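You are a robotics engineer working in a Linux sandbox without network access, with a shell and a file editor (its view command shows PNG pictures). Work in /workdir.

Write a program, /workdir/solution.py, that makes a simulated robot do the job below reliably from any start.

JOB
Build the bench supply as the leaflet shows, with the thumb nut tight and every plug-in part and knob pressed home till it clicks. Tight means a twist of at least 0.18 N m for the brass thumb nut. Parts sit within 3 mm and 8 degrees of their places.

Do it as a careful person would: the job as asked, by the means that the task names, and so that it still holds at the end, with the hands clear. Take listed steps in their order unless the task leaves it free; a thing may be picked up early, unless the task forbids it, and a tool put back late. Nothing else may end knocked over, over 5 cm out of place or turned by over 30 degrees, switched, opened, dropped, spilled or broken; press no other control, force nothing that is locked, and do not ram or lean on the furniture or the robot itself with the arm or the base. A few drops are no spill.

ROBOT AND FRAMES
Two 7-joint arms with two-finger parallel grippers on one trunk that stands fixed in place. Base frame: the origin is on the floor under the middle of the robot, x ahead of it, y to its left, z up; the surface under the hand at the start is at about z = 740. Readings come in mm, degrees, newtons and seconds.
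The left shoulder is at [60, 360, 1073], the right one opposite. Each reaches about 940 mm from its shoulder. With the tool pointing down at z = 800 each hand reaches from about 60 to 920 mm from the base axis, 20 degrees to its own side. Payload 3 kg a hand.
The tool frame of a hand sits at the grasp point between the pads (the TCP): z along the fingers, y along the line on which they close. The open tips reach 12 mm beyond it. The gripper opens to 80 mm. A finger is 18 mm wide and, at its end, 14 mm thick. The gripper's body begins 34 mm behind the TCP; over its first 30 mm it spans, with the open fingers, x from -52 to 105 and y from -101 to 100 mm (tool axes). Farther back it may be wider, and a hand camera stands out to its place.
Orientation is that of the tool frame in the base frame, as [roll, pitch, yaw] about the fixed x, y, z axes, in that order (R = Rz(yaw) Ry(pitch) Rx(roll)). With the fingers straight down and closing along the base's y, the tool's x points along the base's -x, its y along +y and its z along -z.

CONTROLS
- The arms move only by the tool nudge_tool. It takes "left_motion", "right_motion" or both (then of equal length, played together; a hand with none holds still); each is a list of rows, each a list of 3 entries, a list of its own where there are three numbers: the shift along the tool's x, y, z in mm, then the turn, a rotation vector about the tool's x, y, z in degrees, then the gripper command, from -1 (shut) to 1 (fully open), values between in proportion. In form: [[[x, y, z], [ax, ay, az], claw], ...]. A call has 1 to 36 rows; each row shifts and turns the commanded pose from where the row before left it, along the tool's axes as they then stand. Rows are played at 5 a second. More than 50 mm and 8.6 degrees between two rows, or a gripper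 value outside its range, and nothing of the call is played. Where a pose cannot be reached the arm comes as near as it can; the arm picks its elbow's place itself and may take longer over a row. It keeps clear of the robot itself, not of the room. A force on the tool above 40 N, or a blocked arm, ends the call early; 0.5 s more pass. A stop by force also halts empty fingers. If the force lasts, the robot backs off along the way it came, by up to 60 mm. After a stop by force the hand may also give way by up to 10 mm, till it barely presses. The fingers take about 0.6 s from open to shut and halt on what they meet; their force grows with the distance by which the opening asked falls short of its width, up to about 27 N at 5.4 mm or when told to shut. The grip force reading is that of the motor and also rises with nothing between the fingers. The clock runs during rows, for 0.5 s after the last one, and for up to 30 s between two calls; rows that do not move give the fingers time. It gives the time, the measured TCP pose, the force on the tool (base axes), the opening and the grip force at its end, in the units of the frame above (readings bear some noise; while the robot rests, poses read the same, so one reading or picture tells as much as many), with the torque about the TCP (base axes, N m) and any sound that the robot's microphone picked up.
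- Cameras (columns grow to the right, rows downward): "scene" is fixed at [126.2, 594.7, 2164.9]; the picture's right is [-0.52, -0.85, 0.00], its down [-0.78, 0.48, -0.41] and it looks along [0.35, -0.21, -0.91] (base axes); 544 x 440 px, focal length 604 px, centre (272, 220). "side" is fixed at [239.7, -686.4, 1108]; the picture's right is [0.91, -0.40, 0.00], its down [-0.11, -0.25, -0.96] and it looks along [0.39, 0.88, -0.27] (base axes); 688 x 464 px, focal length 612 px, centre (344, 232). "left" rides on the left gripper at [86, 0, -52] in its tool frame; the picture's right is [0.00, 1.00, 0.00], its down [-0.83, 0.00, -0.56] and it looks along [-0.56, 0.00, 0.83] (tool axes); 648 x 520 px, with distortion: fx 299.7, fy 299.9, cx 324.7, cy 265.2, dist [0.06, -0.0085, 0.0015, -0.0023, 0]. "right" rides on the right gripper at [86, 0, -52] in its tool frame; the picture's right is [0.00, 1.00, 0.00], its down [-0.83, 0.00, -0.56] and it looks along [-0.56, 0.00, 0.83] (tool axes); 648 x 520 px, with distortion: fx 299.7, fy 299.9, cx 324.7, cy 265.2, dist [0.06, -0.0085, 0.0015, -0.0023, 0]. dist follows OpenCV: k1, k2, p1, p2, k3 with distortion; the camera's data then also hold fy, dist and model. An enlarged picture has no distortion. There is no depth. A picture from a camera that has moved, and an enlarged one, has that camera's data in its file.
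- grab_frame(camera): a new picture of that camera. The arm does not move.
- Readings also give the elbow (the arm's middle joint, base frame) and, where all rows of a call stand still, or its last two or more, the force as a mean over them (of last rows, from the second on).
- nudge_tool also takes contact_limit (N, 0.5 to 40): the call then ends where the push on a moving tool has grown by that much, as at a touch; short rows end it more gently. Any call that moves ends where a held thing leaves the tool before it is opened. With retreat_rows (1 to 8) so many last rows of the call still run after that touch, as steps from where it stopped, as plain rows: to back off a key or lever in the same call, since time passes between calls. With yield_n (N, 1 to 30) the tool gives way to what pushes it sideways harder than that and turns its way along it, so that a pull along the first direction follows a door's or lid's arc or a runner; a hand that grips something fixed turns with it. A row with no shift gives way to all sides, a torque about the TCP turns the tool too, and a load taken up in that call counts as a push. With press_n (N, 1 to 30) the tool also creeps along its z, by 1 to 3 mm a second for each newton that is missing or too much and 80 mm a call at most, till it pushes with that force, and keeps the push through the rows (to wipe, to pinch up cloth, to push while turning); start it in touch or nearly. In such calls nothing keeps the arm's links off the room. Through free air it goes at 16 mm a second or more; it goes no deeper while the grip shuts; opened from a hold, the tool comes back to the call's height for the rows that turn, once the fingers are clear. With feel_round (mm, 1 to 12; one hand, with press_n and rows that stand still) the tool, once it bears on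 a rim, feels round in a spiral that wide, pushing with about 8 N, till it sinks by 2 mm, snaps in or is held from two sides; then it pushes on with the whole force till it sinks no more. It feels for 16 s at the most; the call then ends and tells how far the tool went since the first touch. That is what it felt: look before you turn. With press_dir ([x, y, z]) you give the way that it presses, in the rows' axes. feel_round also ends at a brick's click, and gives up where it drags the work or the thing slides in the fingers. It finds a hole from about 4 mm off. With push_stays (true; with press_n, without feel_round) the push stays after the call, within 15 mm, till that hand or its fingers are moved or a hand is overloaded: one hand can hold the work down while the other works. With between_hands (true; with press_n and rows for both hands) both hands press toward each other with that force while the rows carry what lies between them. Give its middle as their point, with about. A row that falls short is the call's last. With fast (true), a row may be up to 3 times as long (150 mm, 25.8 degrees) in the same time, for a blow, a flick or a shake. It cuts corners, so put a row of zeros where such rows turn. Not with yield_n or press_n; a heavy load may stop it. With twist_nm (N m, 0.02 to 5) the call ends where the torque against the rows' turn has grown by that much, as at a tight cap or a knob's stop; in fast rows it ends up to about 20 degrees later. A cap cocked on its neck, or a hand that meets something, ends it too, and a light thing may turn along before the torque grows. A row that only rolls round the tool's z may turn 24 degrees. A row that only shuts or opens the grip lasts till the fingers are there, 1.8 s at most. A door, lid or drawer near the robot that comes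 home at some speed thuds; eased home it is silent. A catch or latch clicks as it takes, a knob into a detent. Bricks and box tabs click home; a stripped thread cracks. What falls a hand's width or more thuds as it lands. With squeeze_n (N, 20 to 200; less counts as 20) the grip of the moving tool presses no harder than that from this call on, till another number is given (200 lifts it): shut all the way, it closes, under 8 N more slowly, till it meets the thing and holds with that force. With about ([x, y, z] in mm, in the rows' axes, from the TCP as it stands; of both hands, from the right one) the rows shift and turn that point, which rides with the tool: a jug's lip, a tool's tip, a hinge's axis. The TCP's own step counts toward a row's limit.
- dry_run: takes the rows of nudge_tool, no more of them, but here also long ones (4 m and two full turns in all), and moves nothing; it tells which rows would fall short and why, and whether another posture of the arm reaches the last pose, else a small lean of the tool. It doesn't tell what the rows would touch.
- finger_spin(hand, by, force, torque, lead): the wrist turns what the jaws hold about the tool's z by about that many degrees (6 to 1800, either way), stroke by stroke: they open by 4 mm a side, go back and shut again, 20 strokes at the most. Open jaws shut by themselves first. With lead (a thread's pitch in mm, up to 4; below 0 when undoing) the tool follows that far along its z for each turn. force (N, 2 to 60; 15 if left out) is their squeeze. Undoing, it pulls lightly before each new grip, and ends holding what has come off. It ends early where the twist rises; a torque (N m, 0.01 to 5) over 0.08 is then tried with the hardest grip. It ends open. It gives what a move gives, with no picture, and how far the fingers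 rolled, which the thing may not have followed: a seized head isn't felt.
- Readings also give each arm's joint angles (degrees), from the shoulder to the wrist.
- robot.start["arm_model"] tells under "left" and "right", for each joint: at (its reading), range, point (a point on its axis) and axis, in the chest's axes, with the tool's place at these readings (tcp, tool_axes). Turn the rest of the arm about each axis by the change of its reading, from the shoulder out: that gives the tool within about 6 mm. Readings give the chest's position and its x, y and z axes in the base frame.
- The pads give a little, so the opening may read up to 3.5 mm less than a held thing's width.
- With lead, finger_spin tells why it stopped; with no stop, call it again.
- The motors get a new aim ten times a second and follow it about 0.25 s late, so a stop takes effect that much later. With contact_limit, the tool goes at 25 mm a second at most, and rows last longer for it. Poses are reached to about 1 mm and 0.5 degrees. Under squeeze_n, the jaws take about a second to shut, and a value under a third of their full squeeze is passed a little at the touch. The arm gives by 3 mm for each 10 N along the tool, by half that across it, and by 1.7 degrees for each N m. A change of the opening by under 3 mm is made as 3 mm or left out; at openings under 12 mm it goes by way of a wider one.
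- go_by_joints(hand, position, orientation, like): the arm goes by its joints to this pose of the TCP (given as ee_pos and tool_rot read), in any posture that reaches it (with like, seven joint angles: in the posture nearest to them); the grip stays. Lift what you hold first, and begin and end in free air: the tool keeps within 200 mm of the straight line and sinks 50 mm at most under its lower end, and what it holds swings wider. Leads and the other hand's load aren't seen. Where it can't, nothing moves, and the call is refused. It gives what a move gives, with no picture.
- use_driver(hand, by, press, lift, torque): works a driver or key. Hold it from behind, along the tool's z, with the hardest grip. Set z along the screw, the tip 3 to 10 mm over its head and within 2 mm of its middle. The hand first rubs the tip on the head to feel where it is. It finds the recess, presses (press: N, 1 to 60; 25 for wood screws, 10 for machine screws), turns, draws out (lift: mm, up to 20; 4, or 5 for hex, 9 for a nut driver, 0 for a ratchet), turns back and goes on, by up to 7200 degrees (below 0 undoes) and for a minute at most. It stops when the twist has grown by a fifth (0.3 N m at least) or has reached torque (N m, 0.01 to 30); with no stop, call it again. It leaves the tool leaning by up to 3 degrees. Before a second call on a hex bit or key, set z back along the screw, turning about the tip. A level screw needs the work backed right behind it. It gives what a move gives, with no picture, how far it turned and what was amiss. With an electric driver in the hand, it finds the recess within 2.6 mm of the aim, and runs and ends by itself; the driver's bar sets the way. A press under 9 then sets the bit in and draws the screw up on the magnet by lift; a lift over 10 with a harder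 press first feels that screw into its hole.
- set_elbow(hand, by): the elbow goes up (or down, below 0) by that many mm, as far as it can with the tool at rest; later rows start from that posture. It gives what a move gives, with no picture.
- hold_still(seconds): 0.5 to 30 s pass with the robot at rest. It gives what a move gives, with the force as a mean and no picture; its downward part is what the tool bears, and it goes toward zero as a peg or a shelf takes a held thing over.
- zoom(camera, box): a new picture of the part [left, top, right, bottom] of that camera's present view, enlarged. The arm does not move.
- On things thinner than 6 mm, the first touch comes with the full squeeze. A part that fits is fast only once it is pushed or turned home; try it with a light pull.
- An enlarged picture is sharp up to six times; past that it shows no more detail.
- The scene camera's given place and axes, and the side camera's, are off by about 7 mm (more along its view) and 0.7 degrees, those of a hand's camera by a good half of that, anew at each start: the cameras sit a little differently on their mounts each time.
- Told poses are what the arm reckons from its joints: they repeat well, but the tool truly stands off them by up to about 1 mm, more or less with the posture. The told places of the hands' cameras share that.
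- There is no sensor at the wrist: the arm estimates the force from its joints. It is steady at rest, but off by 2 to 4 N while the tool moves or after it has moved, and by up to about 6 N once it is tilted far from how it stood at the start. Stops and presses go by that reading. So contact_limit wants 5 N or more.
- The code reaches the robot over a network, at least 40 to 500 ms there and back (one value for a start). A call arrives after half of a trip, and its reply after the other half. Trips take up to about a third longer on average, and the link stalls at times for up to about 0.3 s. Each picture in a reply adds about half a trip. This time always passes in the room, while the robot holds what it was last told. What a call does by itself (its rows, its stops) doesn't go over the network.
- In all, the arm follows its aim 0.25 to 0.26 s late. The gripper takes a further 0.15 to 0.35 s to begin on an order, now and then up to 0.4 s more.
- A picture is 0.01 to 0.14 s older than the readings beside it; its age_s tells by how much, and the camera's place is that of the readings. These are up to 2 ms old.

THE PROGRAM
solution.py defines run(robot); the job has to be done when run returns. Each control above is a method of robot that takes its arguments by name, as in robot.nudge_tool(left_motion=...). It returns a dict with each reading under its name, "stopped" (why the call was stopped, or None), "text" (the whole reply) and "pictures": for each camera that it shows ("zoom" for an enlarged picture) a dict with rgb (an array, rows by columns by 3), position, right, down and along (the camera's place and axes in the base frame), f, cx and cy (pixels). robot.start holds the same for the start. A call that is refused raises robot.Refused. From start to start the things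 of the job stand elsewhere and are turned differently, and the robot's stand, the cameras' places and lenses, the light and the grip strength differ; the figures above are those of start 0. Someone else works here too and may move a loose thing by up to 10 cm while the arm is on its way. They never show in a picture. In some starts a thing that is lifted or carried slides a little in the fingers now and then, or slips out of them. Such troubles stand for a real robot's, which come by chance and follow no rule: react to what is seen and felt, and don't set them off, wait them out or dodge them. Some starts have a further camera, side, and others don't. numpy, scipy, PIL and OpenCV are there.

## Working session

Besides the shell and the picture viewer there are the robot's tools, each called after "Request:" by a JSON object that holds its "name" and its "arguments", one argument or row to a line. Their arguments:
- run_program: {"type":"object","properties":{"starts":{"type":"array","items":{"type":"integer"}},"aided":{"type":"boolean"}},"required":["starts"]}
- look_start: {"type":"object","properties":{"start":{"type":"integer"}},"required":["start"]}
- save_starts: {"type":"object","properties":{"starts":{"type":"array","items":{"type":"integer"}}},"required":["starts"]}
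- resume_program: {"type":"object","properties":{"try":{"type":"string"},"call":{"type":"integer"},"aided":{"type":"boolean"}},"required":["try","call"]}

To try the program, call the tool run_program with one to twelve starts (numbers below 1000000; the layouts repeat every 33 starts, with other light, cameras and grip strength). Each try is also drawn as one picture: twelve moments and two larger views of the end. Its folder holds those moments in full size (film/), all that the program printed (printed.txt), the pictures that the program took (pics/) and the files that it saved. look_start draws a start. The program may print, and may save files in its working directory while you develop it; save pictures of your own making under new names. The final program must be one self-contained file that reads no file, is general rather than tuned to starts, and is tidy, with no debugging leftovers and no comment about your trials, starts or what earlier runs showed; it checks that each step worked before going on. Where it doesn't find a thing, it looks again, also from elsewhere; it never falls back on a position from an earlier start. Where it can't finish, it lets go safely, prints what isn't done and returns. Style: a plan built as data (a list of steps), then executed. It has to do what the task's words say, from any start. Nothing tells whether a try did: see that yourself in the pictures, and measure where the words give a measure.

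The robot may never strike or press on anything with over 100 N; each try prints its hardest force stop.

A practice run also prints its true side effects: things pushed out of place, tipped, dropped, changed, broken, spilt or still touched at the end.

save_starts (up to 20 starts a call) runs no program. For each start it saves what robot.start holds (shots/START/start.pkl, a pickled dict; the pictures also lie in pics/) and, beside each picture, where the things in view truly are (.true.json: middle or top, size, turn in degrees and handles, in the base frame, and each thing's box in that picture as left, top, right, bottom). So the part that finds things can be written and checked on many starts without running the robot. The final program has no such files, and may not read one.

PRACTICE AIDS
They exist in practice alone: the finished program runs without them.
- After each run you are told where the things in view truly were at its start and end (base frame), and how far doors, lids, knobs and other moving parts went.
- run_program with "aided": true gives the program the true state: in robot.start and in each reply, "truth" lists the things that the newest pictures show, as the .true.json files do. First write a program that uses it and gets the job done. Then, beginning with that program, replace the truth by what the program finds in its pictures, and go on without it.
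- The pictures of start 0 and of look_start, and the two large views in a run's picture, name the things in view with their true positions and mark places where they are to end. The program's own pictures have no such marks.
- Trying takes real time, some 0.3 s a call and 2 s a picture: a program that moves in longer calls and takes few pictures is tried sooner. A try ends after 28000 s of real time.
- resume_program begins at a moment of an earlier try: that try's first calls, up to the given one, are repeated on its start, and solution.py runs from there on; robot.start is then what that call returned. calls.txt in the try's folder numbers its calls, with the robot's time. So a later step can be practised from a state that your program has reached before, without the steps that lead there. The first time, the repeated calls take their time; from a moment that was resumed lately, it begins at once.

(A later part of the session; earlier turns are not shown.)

```bash
cd /workdir; ls; wc -l src/*
```

```text
build.py
dev
mk.py
pics
runs
shots
solution.py
src
start0
   101 src/a_head.py
   153 src/b_shape.py
   160 src/c_things.py
    68 src/d_arm.py
   249 src/e_view.py
   262 src/f_find.py
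   130 src/g_room.py
   251 src/h_rig.py
   288 src/i_plan.py
    45 src/j_steps.py
   200 src/k_look.py
   294 src/l_job.py
  2201 total
```

```bash
cd /workdir; cat src/l_job.py
```

```text
# ---------------------------------------------------------------- doing the job

class Job:
    """Carries out the steps of a plan."""

    def __init__(self, robot, plan):
        readings, self.bench = dict(robot.start), Bench([step.kind for step in plan])
        self.left, self.right = (Arm(robot, side, readings, self.bench) for side in ('left', 'right'))
        self.left.other, self.right.other = self.right, self.left
        self.lookout = Lookout(self.bench, self.left, self.right)

    def planner(self, step, part):
        return Planner(self.left, self.right, step, step.seat(self.bench.board), self.bench.obstacles(part))

    def holder(self):
        return self.left if self.left.load else self.right if self.right.load else None

    def set_up(self):
        for _ in range(3):
            try:
                return self.lookout.set_up()
            except Trouble as trouble:
                print(f'Setting up: {trouble}')
                self.recover()
        raise Missing('the bench cannot be made out')

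    def choose(self, kind):
        """A loose part of a kind, the handiest one; it is looked for if none is known."""
        for offset, height in (((0, 0), 345), ((40, -60), 280), ((-40, 40), 280), (None, None)):
            parts = [part for part in self.bench.placed() if part.kind is kind and not part.seated]
            if parts:
                return min(parts, key=lambda part: (part.setbacks, np.linalg.norm(part.pose[:2, 3] - STAGE)))
            if offset:
                self.lookout.identify(self.lookout.survey(offset, height), on_board=any(offset))
        raise Missing(f'no {kind.name} is to be seen')

    def carry_out(self, step):
        """Brings a part home, by whatever move comes next from where it is."""
        for _ in range(24):
            arm, part = self.holder(), None
            try:
                part = arm.load if arm else self.choose(step.kind)
                planner = self.planner(step, part)
                if arm is None:
                    self.pick(part, planner)
                elif arm.unsure:
                    self.lookout.search_near(self.let_go(arm, planner))
                elif arm is self.left and planner.fit(grasp_held(arm)):
                    return self.fit(step, planner)
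                elif arm is self.right and planner.offer(grasp_held(arm)):
                    self.hand_over(planner)
                else:
                    self.put_down(arm, planner)
            except Trouble as trouble:
                print(f'{step.kind.name}: {trouble}')
                if part:
                    part.setbacks += 1
                self.recover()
        raise Missing('too many tries')

    def recover(self):
        """Gets the hands clear, and looks for a part that has left one."""
        for arm in (self.left, self.right):
            with suppress(Trouble):
                arm.play(arm.still(2))
                point = arm.pose[:3, 3]
                lost = arm.load and arm.opening < 3
                if lost:
                    arm.load, arm.unsure = None, False
                if self.bench.obstacles().room(arm.pose, arm.boxes(), 15) < 15:
                    arm.rise(50)
                if lost:
                    self.lookout.search_near(np.r_[point[:2], self.bench.table + 15])

    def finish(self, step):
        """Lets go of what is still held in a step, and takes the hands out of the way."""
        arm = self.holder()
        with suppress(Trouble):
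            if arm:
                self.let_go(arm, self.planner(step, arm.load))
        for arm in (self.left, self.right):
            with suppress(Trouble):
                if arm.load:
                    arm.touch(shift(0, 0, self.bench.table - arm.pose[2, 3]) @ arm.pose, 6)
                    arm.release(arm.opening + 20)
                arm.park()

    def pick(self, part, planner, aside=False):
        """Looks at a loose part from close by and takes it; aside if it is only in the way."""
        lookout, ground = self.lookout, self.bench.ground()

        def best_way():
            return not aside and planner.pick(part.pose, ground) or planner.snatch(part.kind, part.pose, ground)

        choice = best_way()
        arm = choice.arm if choice else lookout.nearest(part.pose[:3, 3])
        arm.other.park()
        views = lookout.inspect(arm, part, heading(choice.tool) + 180 if choice else arm.bearing(part.pose[:3, 3]))
        for again in range(4):
            if views:
                views = lookout.examine(part, views[-2:])
                choice = best_way()
            if not choice:
                return self.make_room(part, planner.step, bool(views) and not aside)
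            hover = choice.tool @ shift(0, 0, -HOVER)
            if again and choice.arm is arm and max(gap(arm.pose, hover)) < 20:
                break
            arm = choice.arm
            arm.other.park()
            arm.open(choice.grasp.width + SLACK + 10)
            arm.travel(hover)
            views.append(arm.look(part.pose[:3, 3], part.kind.radius + 25))
        self.take(arm, choice.tool, choice.grasp)
        arm.load, arm.hold, arm.up, part.pose = part, inverse(arm.pose) @ part.pose, arm.pose[2, :3], None
        arm.unsure, self.bench.snags = choice.grasp.entry == 'askew', self.bench.snags[:0]
        arm.rise(HOVER)
        if not arm.unsure:
            lookout.gauge(arm, (2, 0.4, 2, 1, 6, 1) if choice.grasp.entry != 'other' else (3, 1, 3, 12, 12, 8))

    def make_room(self, part, step, wanted):
        """Lifts a neighbour away from a wanted part that can't be taken, or else looks for the part anew."""
        bench = self.bench
        bench.snags = bench.snags[:0]
        others = [other for other in bench.placed(part) if not other.seated and gap(other.pose, part.pose)[0] < 120]
        if wanted and others:
            other = min(others, key=lambda other: (other.setbacks, gap(other.pose, part.pose)[0]))
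            other.setbacks += 1
            return self.pick(other, self.planner(step, other), aside=True)
        self.lookout.doubt(part)
        raise Trouble(f'there is no way to take the {part.kind.name}')

    def take(self, arm, tool, grasp):
        """Moves a hand along its fingers to a pose, and shuts it on a part."""
        width = grasp.width
        least = 0.7 * (grasp.kind.shape.size.min() if grasp.entry == 'askew' else width) - 4
        arm.open(width + SLACK)
        arm.line_up(tool @ shift(0, 0, -24), tool[:3, 2], 0.6)
        try:
            if arm.touch(tool) > 2.5:
                if not arm.other.load:
                    tips = [(0, side * (arm.opening / 2 + 7), TIP) for side in (-1, 1)]
                    self.bench.snags = np.vstack([self.bench.snags, carry(arm.pose, tips)])
                raise Trouble('the fingers met something')
            arm.shut()
            if not max(3, least) < arm.opening < width + 3:
                raise Trouble(f'the jaws shut to {arm.opening:.0f} mm instead of {width:.0f} mm')
        except Trouble:
            arm.open(width + SLACK)
            arm.back_off(HOVER)
            raise

    def hand_over(self, planner):
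        """Passes the part from the right hand to the left one, which takes it from its top."""
        left, right = self.left, self.right
        offer = planner.offer(grasp_held(right))
        left.park()
        right.travel(offer.giver)
        self.lookout.gauge(right, (2, 0.4, 2, 1, 6, 1))
        offer = planner.offer(grasp_held(right))
        if not offer:
            raise Trouble('it has moved in the fingers')
        right.travel(offer.giver)
        left.open(offer.grasp.width + SLACK)
        left.travel(offer.tool @ shift(0, 0, -HOVER))
        guess = right.pose @ right.hold
        view = self.bench.mask(left.look(guess[:3, 3], planner.kind.radius + 12), at=guess[:3, 3])
        view.hide(finger_solids(right.opening), right.pose, 1.5)
        seen = search_held(planner.kind, [view], guess, left.pose, [1.5] * 6)
        if seen.support < 0.6 or gap(seen.pose, guess)[0] > 3:
            raise Trouble('it has moved in the fingers')
        self.take(left, seen.pose @ offer.grasp.pose, offer.grasp)
        left.load, left.hold, right.load = right.load, inverse(left.pose) @ seen.pose, None
        left.up = left.hold[:3, 2] if planner.kind.rests_on(RESTS[0]) else -Z
        right.open(right.opening + SLACK + 2)
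        right.back_off(HOVER)
        right.park()
        self.lookout.gauge(left, (1.5, 0.4, 1.5, 1, 3, 1))

    def put_down(self, arm, planner):
        """Sets the part down where it can be taken better."""
        choice = planner.put_down(arm, grasp_held(arm), self.bench.ground())
        if not choice:
            return self.lookout.search_near(self.let_go(arm, planner))
        arm.other.park()
        arm.travel(shift(0, 0, 30) @ choice.tool)
        arm.touch(choice.tool, 6)
        part = arm.load
        part.pose = arm.pose @ arm.hold
        arm.release(arm.opening + SLACK + 2)

    def let_go(self, arm, planner):
        """Lowers what a hand holds onto a free spot by touch, and gives that spot."""
        tool = planner.let_go(arm, self.bench.ground())
        arm.other.park()
        arm.travel(shift(0, 0, 1.5 * arm.load.kind.radius + 20) @ tool)
        arm.touch(tool, 6)
        arm.release(arm.opening + 20)
        return tool[:3, 3]

    def fit(self, step, planner):
        """Lines the part up over its place, puts it home and checks that it is there."""
        left, bench, lookout, part = self.left, self.bench, self.lookout, self.left.load
        self.right.park()
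        choice = planner.fit(grasp_held(left))
        way = inverse(step.seat(bench.board)) @ choice.tool @ left.hold
        for height in (max(step.travel + 12, 65), step.travel + 12):
            aim = shift(0, 0, height) @ step.seat(bench.board) @ way @ inverse(left.hold)
            if height > step.travel + 12 or gap(left.pose, aim)[0] > 70:
                left.travel(aim)
            else:
                left.follow([aim], contact_limit=10)
            view = left.look()
            lookout.gauge(left, (1.5, 0.3, 1.5, 0.7, 3, 0.7), view)
            lookout.check_board(view)
            seat = step.seat(bench.board) @ way
            home = seat @ inverse(left.hold)
            if max(gap(home, choice.tool)) > 5 or not planner.fit(grasp_held(left)):
                raise Trouble('it has moved in the fingers')
        left.line_up(shift(0, 0, step.travel + 2.5) @ home, -Z, 0.25)
        left.clicked = False
        if left.touch(home, 7, 1.5) > step.travel - 1 and not left.clicked:
            left.press(12, feel_round=3)
        getattr(self, step.action)(step, seat, choice.grasp.width + SLACK)
        if not lookout.is_home(part, seat) and not (step.action == 'press' and left.clicked):
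            raise Trouble('it is not at its place')
        part.pose, part.seated = seat, True

    def height_over(self, seat):
        """How far the part in the left hand is from its seat."""
        return gap(self.left.pose @ self.left.hold, seat)[0]

    def lay(self, step, seat, opening):
        if self.height_over(seat) > 1.5:
            self.left.press(8)
        if self.height_over(seat) > 3:
            self.withdraw(step)
        self.left.release(opening)

    def press(self, step, seat, opening):
        """Presses the part in with the grip, and then with the fingertips, till it clicks."""
        left, part = self.left, self.left.load
        left.push(seat @ inverse(left.hold), 29, feels=2)
        if not left.clicked:
            self.lookout.gauge(left, (1.5, 0.3, 3, 0.7, 4, 0.7))
            if self.height_over(seat) > 3.5:
                self.withdraw(step)
        left.release(opening)
        if not left.clicked:
            part.pose = seat
            top = on_fingertips(left.pose, carry(seat, Z * step.kind.height / 2))
            left.shut()
            left.follow([shift(0, 0, step.travel + 8) @ top])
            left.touch(top, 7, 1.5)
            left.push(top, 33)
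            left.rise(HOVER)
            if not left.clicked:
                raise Trouble('it does not click')

    def screw(self, step, seat, opening):
        """Spins the nut down its bolt till the twist has risen well past what is asked."""
        left, part = self.left, self.left.load
        left.press(6)
        if self.height_over(seat) > step.travel - 2:
            self.withdraw(step)
        home, start, turned = seat @ inverse(left.hold), left.pose[2, 3], 0
        left.load, part.pose = None, seat
        for _ in range(6):
            reply = left.call('finger_spin', hand='left', by=1800, force=15, torque=0.28, lead=PITCH)
            turned += reply['fingers rolled']
            if reply['stopped']:
                break
            height = max(start - PITCH * turned / 360, home[2, 3])
            left.line_up(frame((swing(left.pose[:3, 2], -Z) @ left.pose)[:3, :3], [*home[:2, 3], height]), -Z, 0.5)
        left.release(max(opening, left.opening))
        if 'torque asked' not in str(reply['stopped']):
            raise Trouble('it does not get tight')

    def withdraw(self, step):
        self.left.rise(step.travel + 10)
        raise Trouble('it does not enter')


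def run(robot):
    job, left_to_do = Job(robot, PLAN), list(PLAN)
    try:
        job.set_up()
        while left_to_do:
            job.carry_out(left_to_do[0])
            left_to_do.pop(0)
    except Missing as reason:
        print(f'Stopped, as {reason}. Not done:', ', '.join(step.kind.name for step in left_to_do))
    job.finish((left_to_do or PLAN)[0])
```

```bash
cd /workdir; cat src/a_head.py src/h_rig.py
```

```text
"""Builds the bench supply that the leaflet shows.

The hand cameras are calibrated on the board, and parts are found by matching solid models to
pictures. Parts that lie on their side are righted by passing them from the right hand to the
left, which fits everything. The job is the list PLAN; each step is checked before the next.
Units: mm, degrees, newtons. A pose is a 4 x 4 matrix.
"""
import itertools
from contextlib import suppress
from dataclasses import dataclass
from functools import cache, cached_property

import cv2
import numpy as np
from scipy.optimize import least_squares
from scipy.spatial import ConvexHull
from scipy.spatial.transform import Rotation


class Trouble(Exception):
    """An action did not have the intended result."""


class Missing(Exception):
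    """A step cannot be done."""


# ---------------------------------------------------------------- poses

X, Y, Z = np.eye(3)


def unit(v):
    v = np.asarray(v, float)
    return v / (np.linalg.norm(v, axis=-1, keepdims=True) + 1e-12)


def frame(rotation=None, at=(0, 0, 0)):
    pose = np.eye(4)
    if rotation is not None:
        pose[:3, :3] = rotation
    pose[:3, 3] = at
    return pose


def shift(*by):
    return frame(at=np.ravel(by))


def turn(axis, degrees):
    return frame(cv2.Rodrigues(np.radians(degrees) * np.asarray(axis, float))[0])


def nudged(step):
    """The pose given by three shifts and a rotation vector."""
    return shift(step[:3]) @ turn(step[3:], 1)


def inverse(pose):
    return frame(pose[:3, :3].T, -pose[:3, :3].T @ pose[:3, 3])


def step_of(pose):
    """The three shifts and the rotation vector of a pose."""
    return np.r_[pose[:3, 3], Rotation.from_matrix(pose[:3, :3]).as_rotvec(degrees=True)]


def gap(a, b):
    """Distance and angle between two poses."""
    step = step_of(inverse(a) @ b)
    return np.linalg.norm(step[:3]), np.linalg.norm(step[3:])


def carry(pose, points):
    return np.asarray(points, float) @ pose[:3, :3].T + pose[:3, 3]


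def angle(a, b):
    return np.degrees(np.arccos(np.clip(unit(a) @ unit(b), -1, 1)))


def swing(a, b):
    """The least turn that takes direction a to direction b."""
    axis = np.cross(unit(a), unit(b))
    if np.linalg.norm(axis) < 1e-6:
        axis = np.cross(a, np.roll(a, 1) * [1, -1, 2])
    return turn(unit(axis), angle(a, b))


def heading(pose):
    return np.degrees(np.arctan2(pose[1, 0], pose[0, 0]))


DOWN = turn(Y, 180)


def pointing(yaw, lean=0):
    """The tool pointing down, turned by yaw; a positive lean raises its camera."""
    return turn(Z, yaw) @ turn(Y, lean) @ DOWN




# ---------------------------------------------------------------- moving

def rows_through(start, path, claw, stride=(48, 8.3)):
    """Rows of nudge_tool that lead from a pose through others."""
    rows = []
    for goal in path:
        whole, last = step_of(inverse(start) @ goal), start
        count = int(np.ceil(max(*np.divide(gap(start, goal), stride), 1)))
        for k in range(1, count + 1):
            pose = start @ nudged(whole * k / count)
            step, last = step_of(inverse(last) @ pose), pose
            rows.append([step[:3].tolist(), step[3:].tolist(), claw])
        start = goal
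    return rows


@dataclass
class Stop:
    """A pose in free air, at a length from an end of a way, with the arm's posture and the room there."""
    length: float
    pose: np.ndarray
    joints: np.ndarray
    room: float


class Arm:
    """One arm with its hand and camera.

    load is the part it holds, at pose hold in the tool's frame; up is the way up for setting it down."""

    def __init__(self, robot, side, readings, bench):
        self.robot, self.side, self.readings, self.bench = robot, side, readings, bench
        chest = frame(np.transpose(readings['chest axes']), readings['chest position'])
        self.linkage = Linkage(readings['arm_model'][side], chest)
        picture = readings['pictures'][side]
        axes = Rotation.from_matrix(np.transpose([picture['right'], picture['down'], picture['along']]))
        self.camera = Camera(inverse(self.pose) @ frame(axes.as_matrix(), picture['position']))
        self.picture_size = np.array(picture['rgb'].shape[1::-1])
        self.picture_centre, self.focal = np.array([picture['cx'], picture['cy']]), picture['f']
        self.load = self.hold = self.up = self.other = None
        self.claw, self.unsure, self.clicked = 1.0, False, False

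    def reading(self, name):
        return np.array(self.readings[f'{self.side}_{name}'], float)

    @property
    def pose(self):
        return frame(Rotation.from_euler('xyz', self.reading('tool_rot'), degrees=True).as_matrix(),
                     self.reading('ee_pos'))

    @property
    def opening(self):
        return float(self.reading('opening'))

    def boxes(self):
        load = carry(self.hold, self.load.kind.shape.corners) if self.load else None
        return hand_boxes(0, self.opening, load)

    def call(self, control, **arguments):
        try:
            reply = getattr(self.robot, control)(**arguments)
        except self.robot.Refused as refusal:
            raise Trouble(f'{control} was refused: {refusal}') from refusal
        self.readings.update({name: value for name, value in reply.items() if name != 'pictures'})
        self.clicked |= any(sound in reply['text'] for sound in ('snap', 'click'))
        return reply

    def still(self, count):
        return [[[0, 0, 0], [0, 0, 0], self.claw]] * count

    def play(self, rows, **options):
        """Plays rows till they end or are stopped; gives the last reply."""
        for first in range(0, len(rows), 36):
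            reply = self.call('nudge_tool', **{self.side + '_motion': rows[first:first + 36]}, **options)
            if reply['stopped']:
                break
        return reply

    def check(self, reply):
        if reply['stopped']:
            raise Trouble(f'the {self.side} hand was stopped: {reply["stopped"]}')

    def follow(self, path, **options):
        self.check(self.play(rows_through(self.pose, path, self.claw) + self.still(1), **options))

    def line_up(self, goal, way, within):
        """Goes straight to a pose, and corrects what is left over across a direction."""
        for attempt in range(6):
            miss = np.linalg.norm(np.cross(self.pose[:3, 3] - goal[:3, 3], way))
            distance, turned = gap(self.pose, goal)
            if miss < within + 0.04 * attempt and distance < 4 and turned < 0.6:
                return
            self.follow([shift(-1.5 * way * (attempt % 2)) @ goal])
        if miss > 2 or distance > 5:
            raise Trouble(f'the {self.side} hand falls short of its aim')

    def touch(self, goal, force=8, stride=5):
        """Goes toward a pose till it meets something; gives how far it stopped short."""
        self.play(rows_through(self.pose, [goal], self.claw, (stride, 2)) + self.still(1), contact_limit=force)
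        return gap(self.pose, goal)[0]

    def press(self, force, **options):
        """Bears straight down with a force for a moment."""
        self.play(self.still(5), press_n=force, press_dir=(self.pose[:3, :3].T @ -Z).tolist(), **options)

    def push(self, home, most, feels=0):
        """Pushes down toward a pose in small steps, till something clicks or the push gets too hard.

        The steps slant inward, as the arm gives outward. On a rim, it feels round for the way in."""
        rest, aim = self.reading('wrist_force')[2], self.pose[:3, 3]
        inward, force = unit((self.linkage.points[0] - aim) * [1, 1, 0]), 0
        for _ in range(24):
            if self.clicked or force > most or self.pose[2, 3] < home[2, 3] - 3:
                break
            before, by = self.pose[2, 3], 2.4 * (0.3 * inward * (force > 3) - Z)
            if self.play(rows_through(self.pose, [shift(by) @ self.pose], self.claw) + self.still(2))['stopped']:
                return
            aim, force = aim + by, self.reading('wrist_force')[2] - rest
            height = self.pose[2, 3] - home[2, 3]
            if force > 9 and height > (2.2 if feels else 3.2) and before - self.pose[2, 3] < 0.3:
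                if not feels:
                    break
                self.press(12, feel_round=2.5)
                aim, force, feels = self.pose[:3, 3], 0, feels - 1
        self.follow([shift(self.pose[:3, 3] - aim) @ self.pose])

    def rise(self, by):
        self.follow([shift(0, 0, by) @ self.pose])

    def back_off(self, by):
        self.follow([self.pose @ shift(0, 0, -by)])

    def open(self, width):
        self.claw = float(np.clip(width / 40 - 1, -1, 1))
        if abs(self.opening - width) > 1.5:
            self.play(self.still(2))

    def shut(self):
        self.claw = -1.0
        self.play(self.still(3))

    def release(self, width):
        """Opens the jaws and draws the hand back."""
        self.load, self.unsure = None, False
        self.open(width)
        self.back_off(HOVER)

    def route(self, goal):
        """A clear way to a pose: the two stops between which the joints swing.

        The hand goes straight from where it is to the first stop, and from the second to the goal."""
        linkage, obstacles, boxes, others = self.linkage, self.bench.obstacles(), self.boxes(), self.other.boxes()
        ends = [(self.pose, self.reading('joint angles')), (goal, linkage.solve(goal))]
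        strays = Obstacles([], [(0, 0, 1, -self.bench.table - 55)])

        def room(pose):
            return min(obstacles.room(pose, boxes, 15), room_between(self.other.pose, others, pose[None], boxes)[0])

        @cache
        def stop(end, way, length):
            pose, joints = ends[end]
            if length:
                before = stop(end, way, length - 15)
                inward = unit(np.r_[linkage.points[0, :2] * [1, 0.5] + [300, 0] - pose[:2, 3], 0])
                pose = shift(length * unit((Z, -pose[:3, 2], Z + inward, Z + 3 * inward)[way])) @ pose
                joints = before and linkage.descend(pose, before.joints, ease=0)
            found = None if joints is None else Stop(length, pose, joints, room(pose))
            return found if found and (not length or found.room > min(stop(end, 0, 0).room - 1, 10)) else None

        def swings_clear(first, last):
            count = int(max(abs(last.joints - first.joints).max() / 5, gap(first.pose, last.pose)[0] / 20)) + 1
            for k in sorted(range(1, count), key=lambda k: k % 4):
                pose = linkage.forward(first.joints + (last.joints - first.joints) * k / count)[0]
                if room(pose) < min(7 + 2 * min(k, count - k), 15) or (
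                        min(gap(pose, end)[0] for end, _ in ends) > 60 and strays.room(pose, boxes) < 0):
                    return False
            return True

        exits = [(0, 0)] + list(itertools.product(range(4), (30, 60, 105, 180)))
        for pair in sorted(itertools.product(exits, exits), key=lambda pair: sum(n + 25 * way for way, n in pair)):
            stops = [stop(end, *way_out) for end, way_out in enumerate(pair)]
            if all(each and each.room > 8 for each in stops) and swings_clear(*stops):
                return stops
        raise Trouble(f'no clear way for the {self.side} hand')

    def swing_to(self, stop):
        """Turns all joints evenly to a stop, in legs so short that the robot takes no other way."""
        start = self.reading('joint angles')
        count = int(abs(stop.joints - start)[:6].max() / 60) + 1
        for before, joints in itertools.pairwise(np.linspace(start, stop.joints, count + 1)):
            pose = stop.pose if np.allclose(joints, stop.joints) else self.linkage.forward(joints)[0]
            angles = Rotation.from_matrix(pose[:3, :3]).as_euler('xyz', degrees=True)
            try:
                reply = self.call('go_by_joints', hand=self.side, position=pose[:3, 3].tolist(),
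                                  orientation=angles.tolist(), like=joints.tolist())
            except Trouble:
                self.follow([self.linkage.forward(between)[0] for between in np.linspace(before, joints, 12)[1:]])
            else:
                self.check(reply)

    def travel(self, goal):
        """Goes to a pose in free air, round whatever is in the way."""
        for _ in range(5):
            if max(gap(self.pose, goal)) < 4:
                return
            first, last = self.route(goal)
            if first.length:
                self.follow([first.pose])
            else:
                self.swing_to(last)
                if last.length:
                    self.follow([goal])
        raise Trouble(f'the {self.side} hand does not get to its aim')

    def park(self):
        sign = 1 if self.side == 'left' else -1
        goal = shift(380, 570 if sign > 0 else -500, self.bench.table + 250) @ pointing(0)
        if gap(self.pose, goal)[0] > 20:
            self.travel(goal)

    def look(self, point=None, radius=None):
        """A picture: the whole view, or enlarged to a radius round a point."""
        half, centre = self.picture_size / 2, self.picture_size / 2
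        if point is not None:
            ahead = carry(inverse(self.pose @ self.camera.mount), point)
            half = half * min(1, radius * self.focal / ahead[2] / half[1])
            centre = np.clip(self.picture_centre + self.focal * ahead[:2] / ahead[2], half, self.picture_size - half)
        reply = self.robot.zoom(camera=self.side, box=np.r_[centre - half, centre + half].round().astype(int).tolist())
        return self.bench.mask(View(reply['pictures']['zoom'], self.camera, self.pose, self.opening), loose=False)

    def vantage(self, point, distance, slant, yaws):
        """A free tool pose from which the camera has a point in the middle of its view.

        slant is the wished angle of that view from the vertical, yaws are the wished headings."""
        obstacles, boxes = self.bench.obstacles(), self.boxes()
        square = angle(self.camera.mount[:3, 2], Z)
        for more in (0, 10, 20, 30):
            for yaw in yaws:
                pose = pointing(yaw, square - slant - more)
                pose[:3, 3] = point - carry(pose @ self.camera.mount, distance * Z)
                if obstacles.room(pose, boxes, 25) >= 25:
                    joints = self.linkage.solve(pose)
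                    if joints is not None and self.linkage.strain(joints) < 1:
                        return pose
        return None

    def bearing(self, point):
        x, y, _ = point - self.linkage.points[0]
        return np.degrees(np.arctan2(y, x))
```

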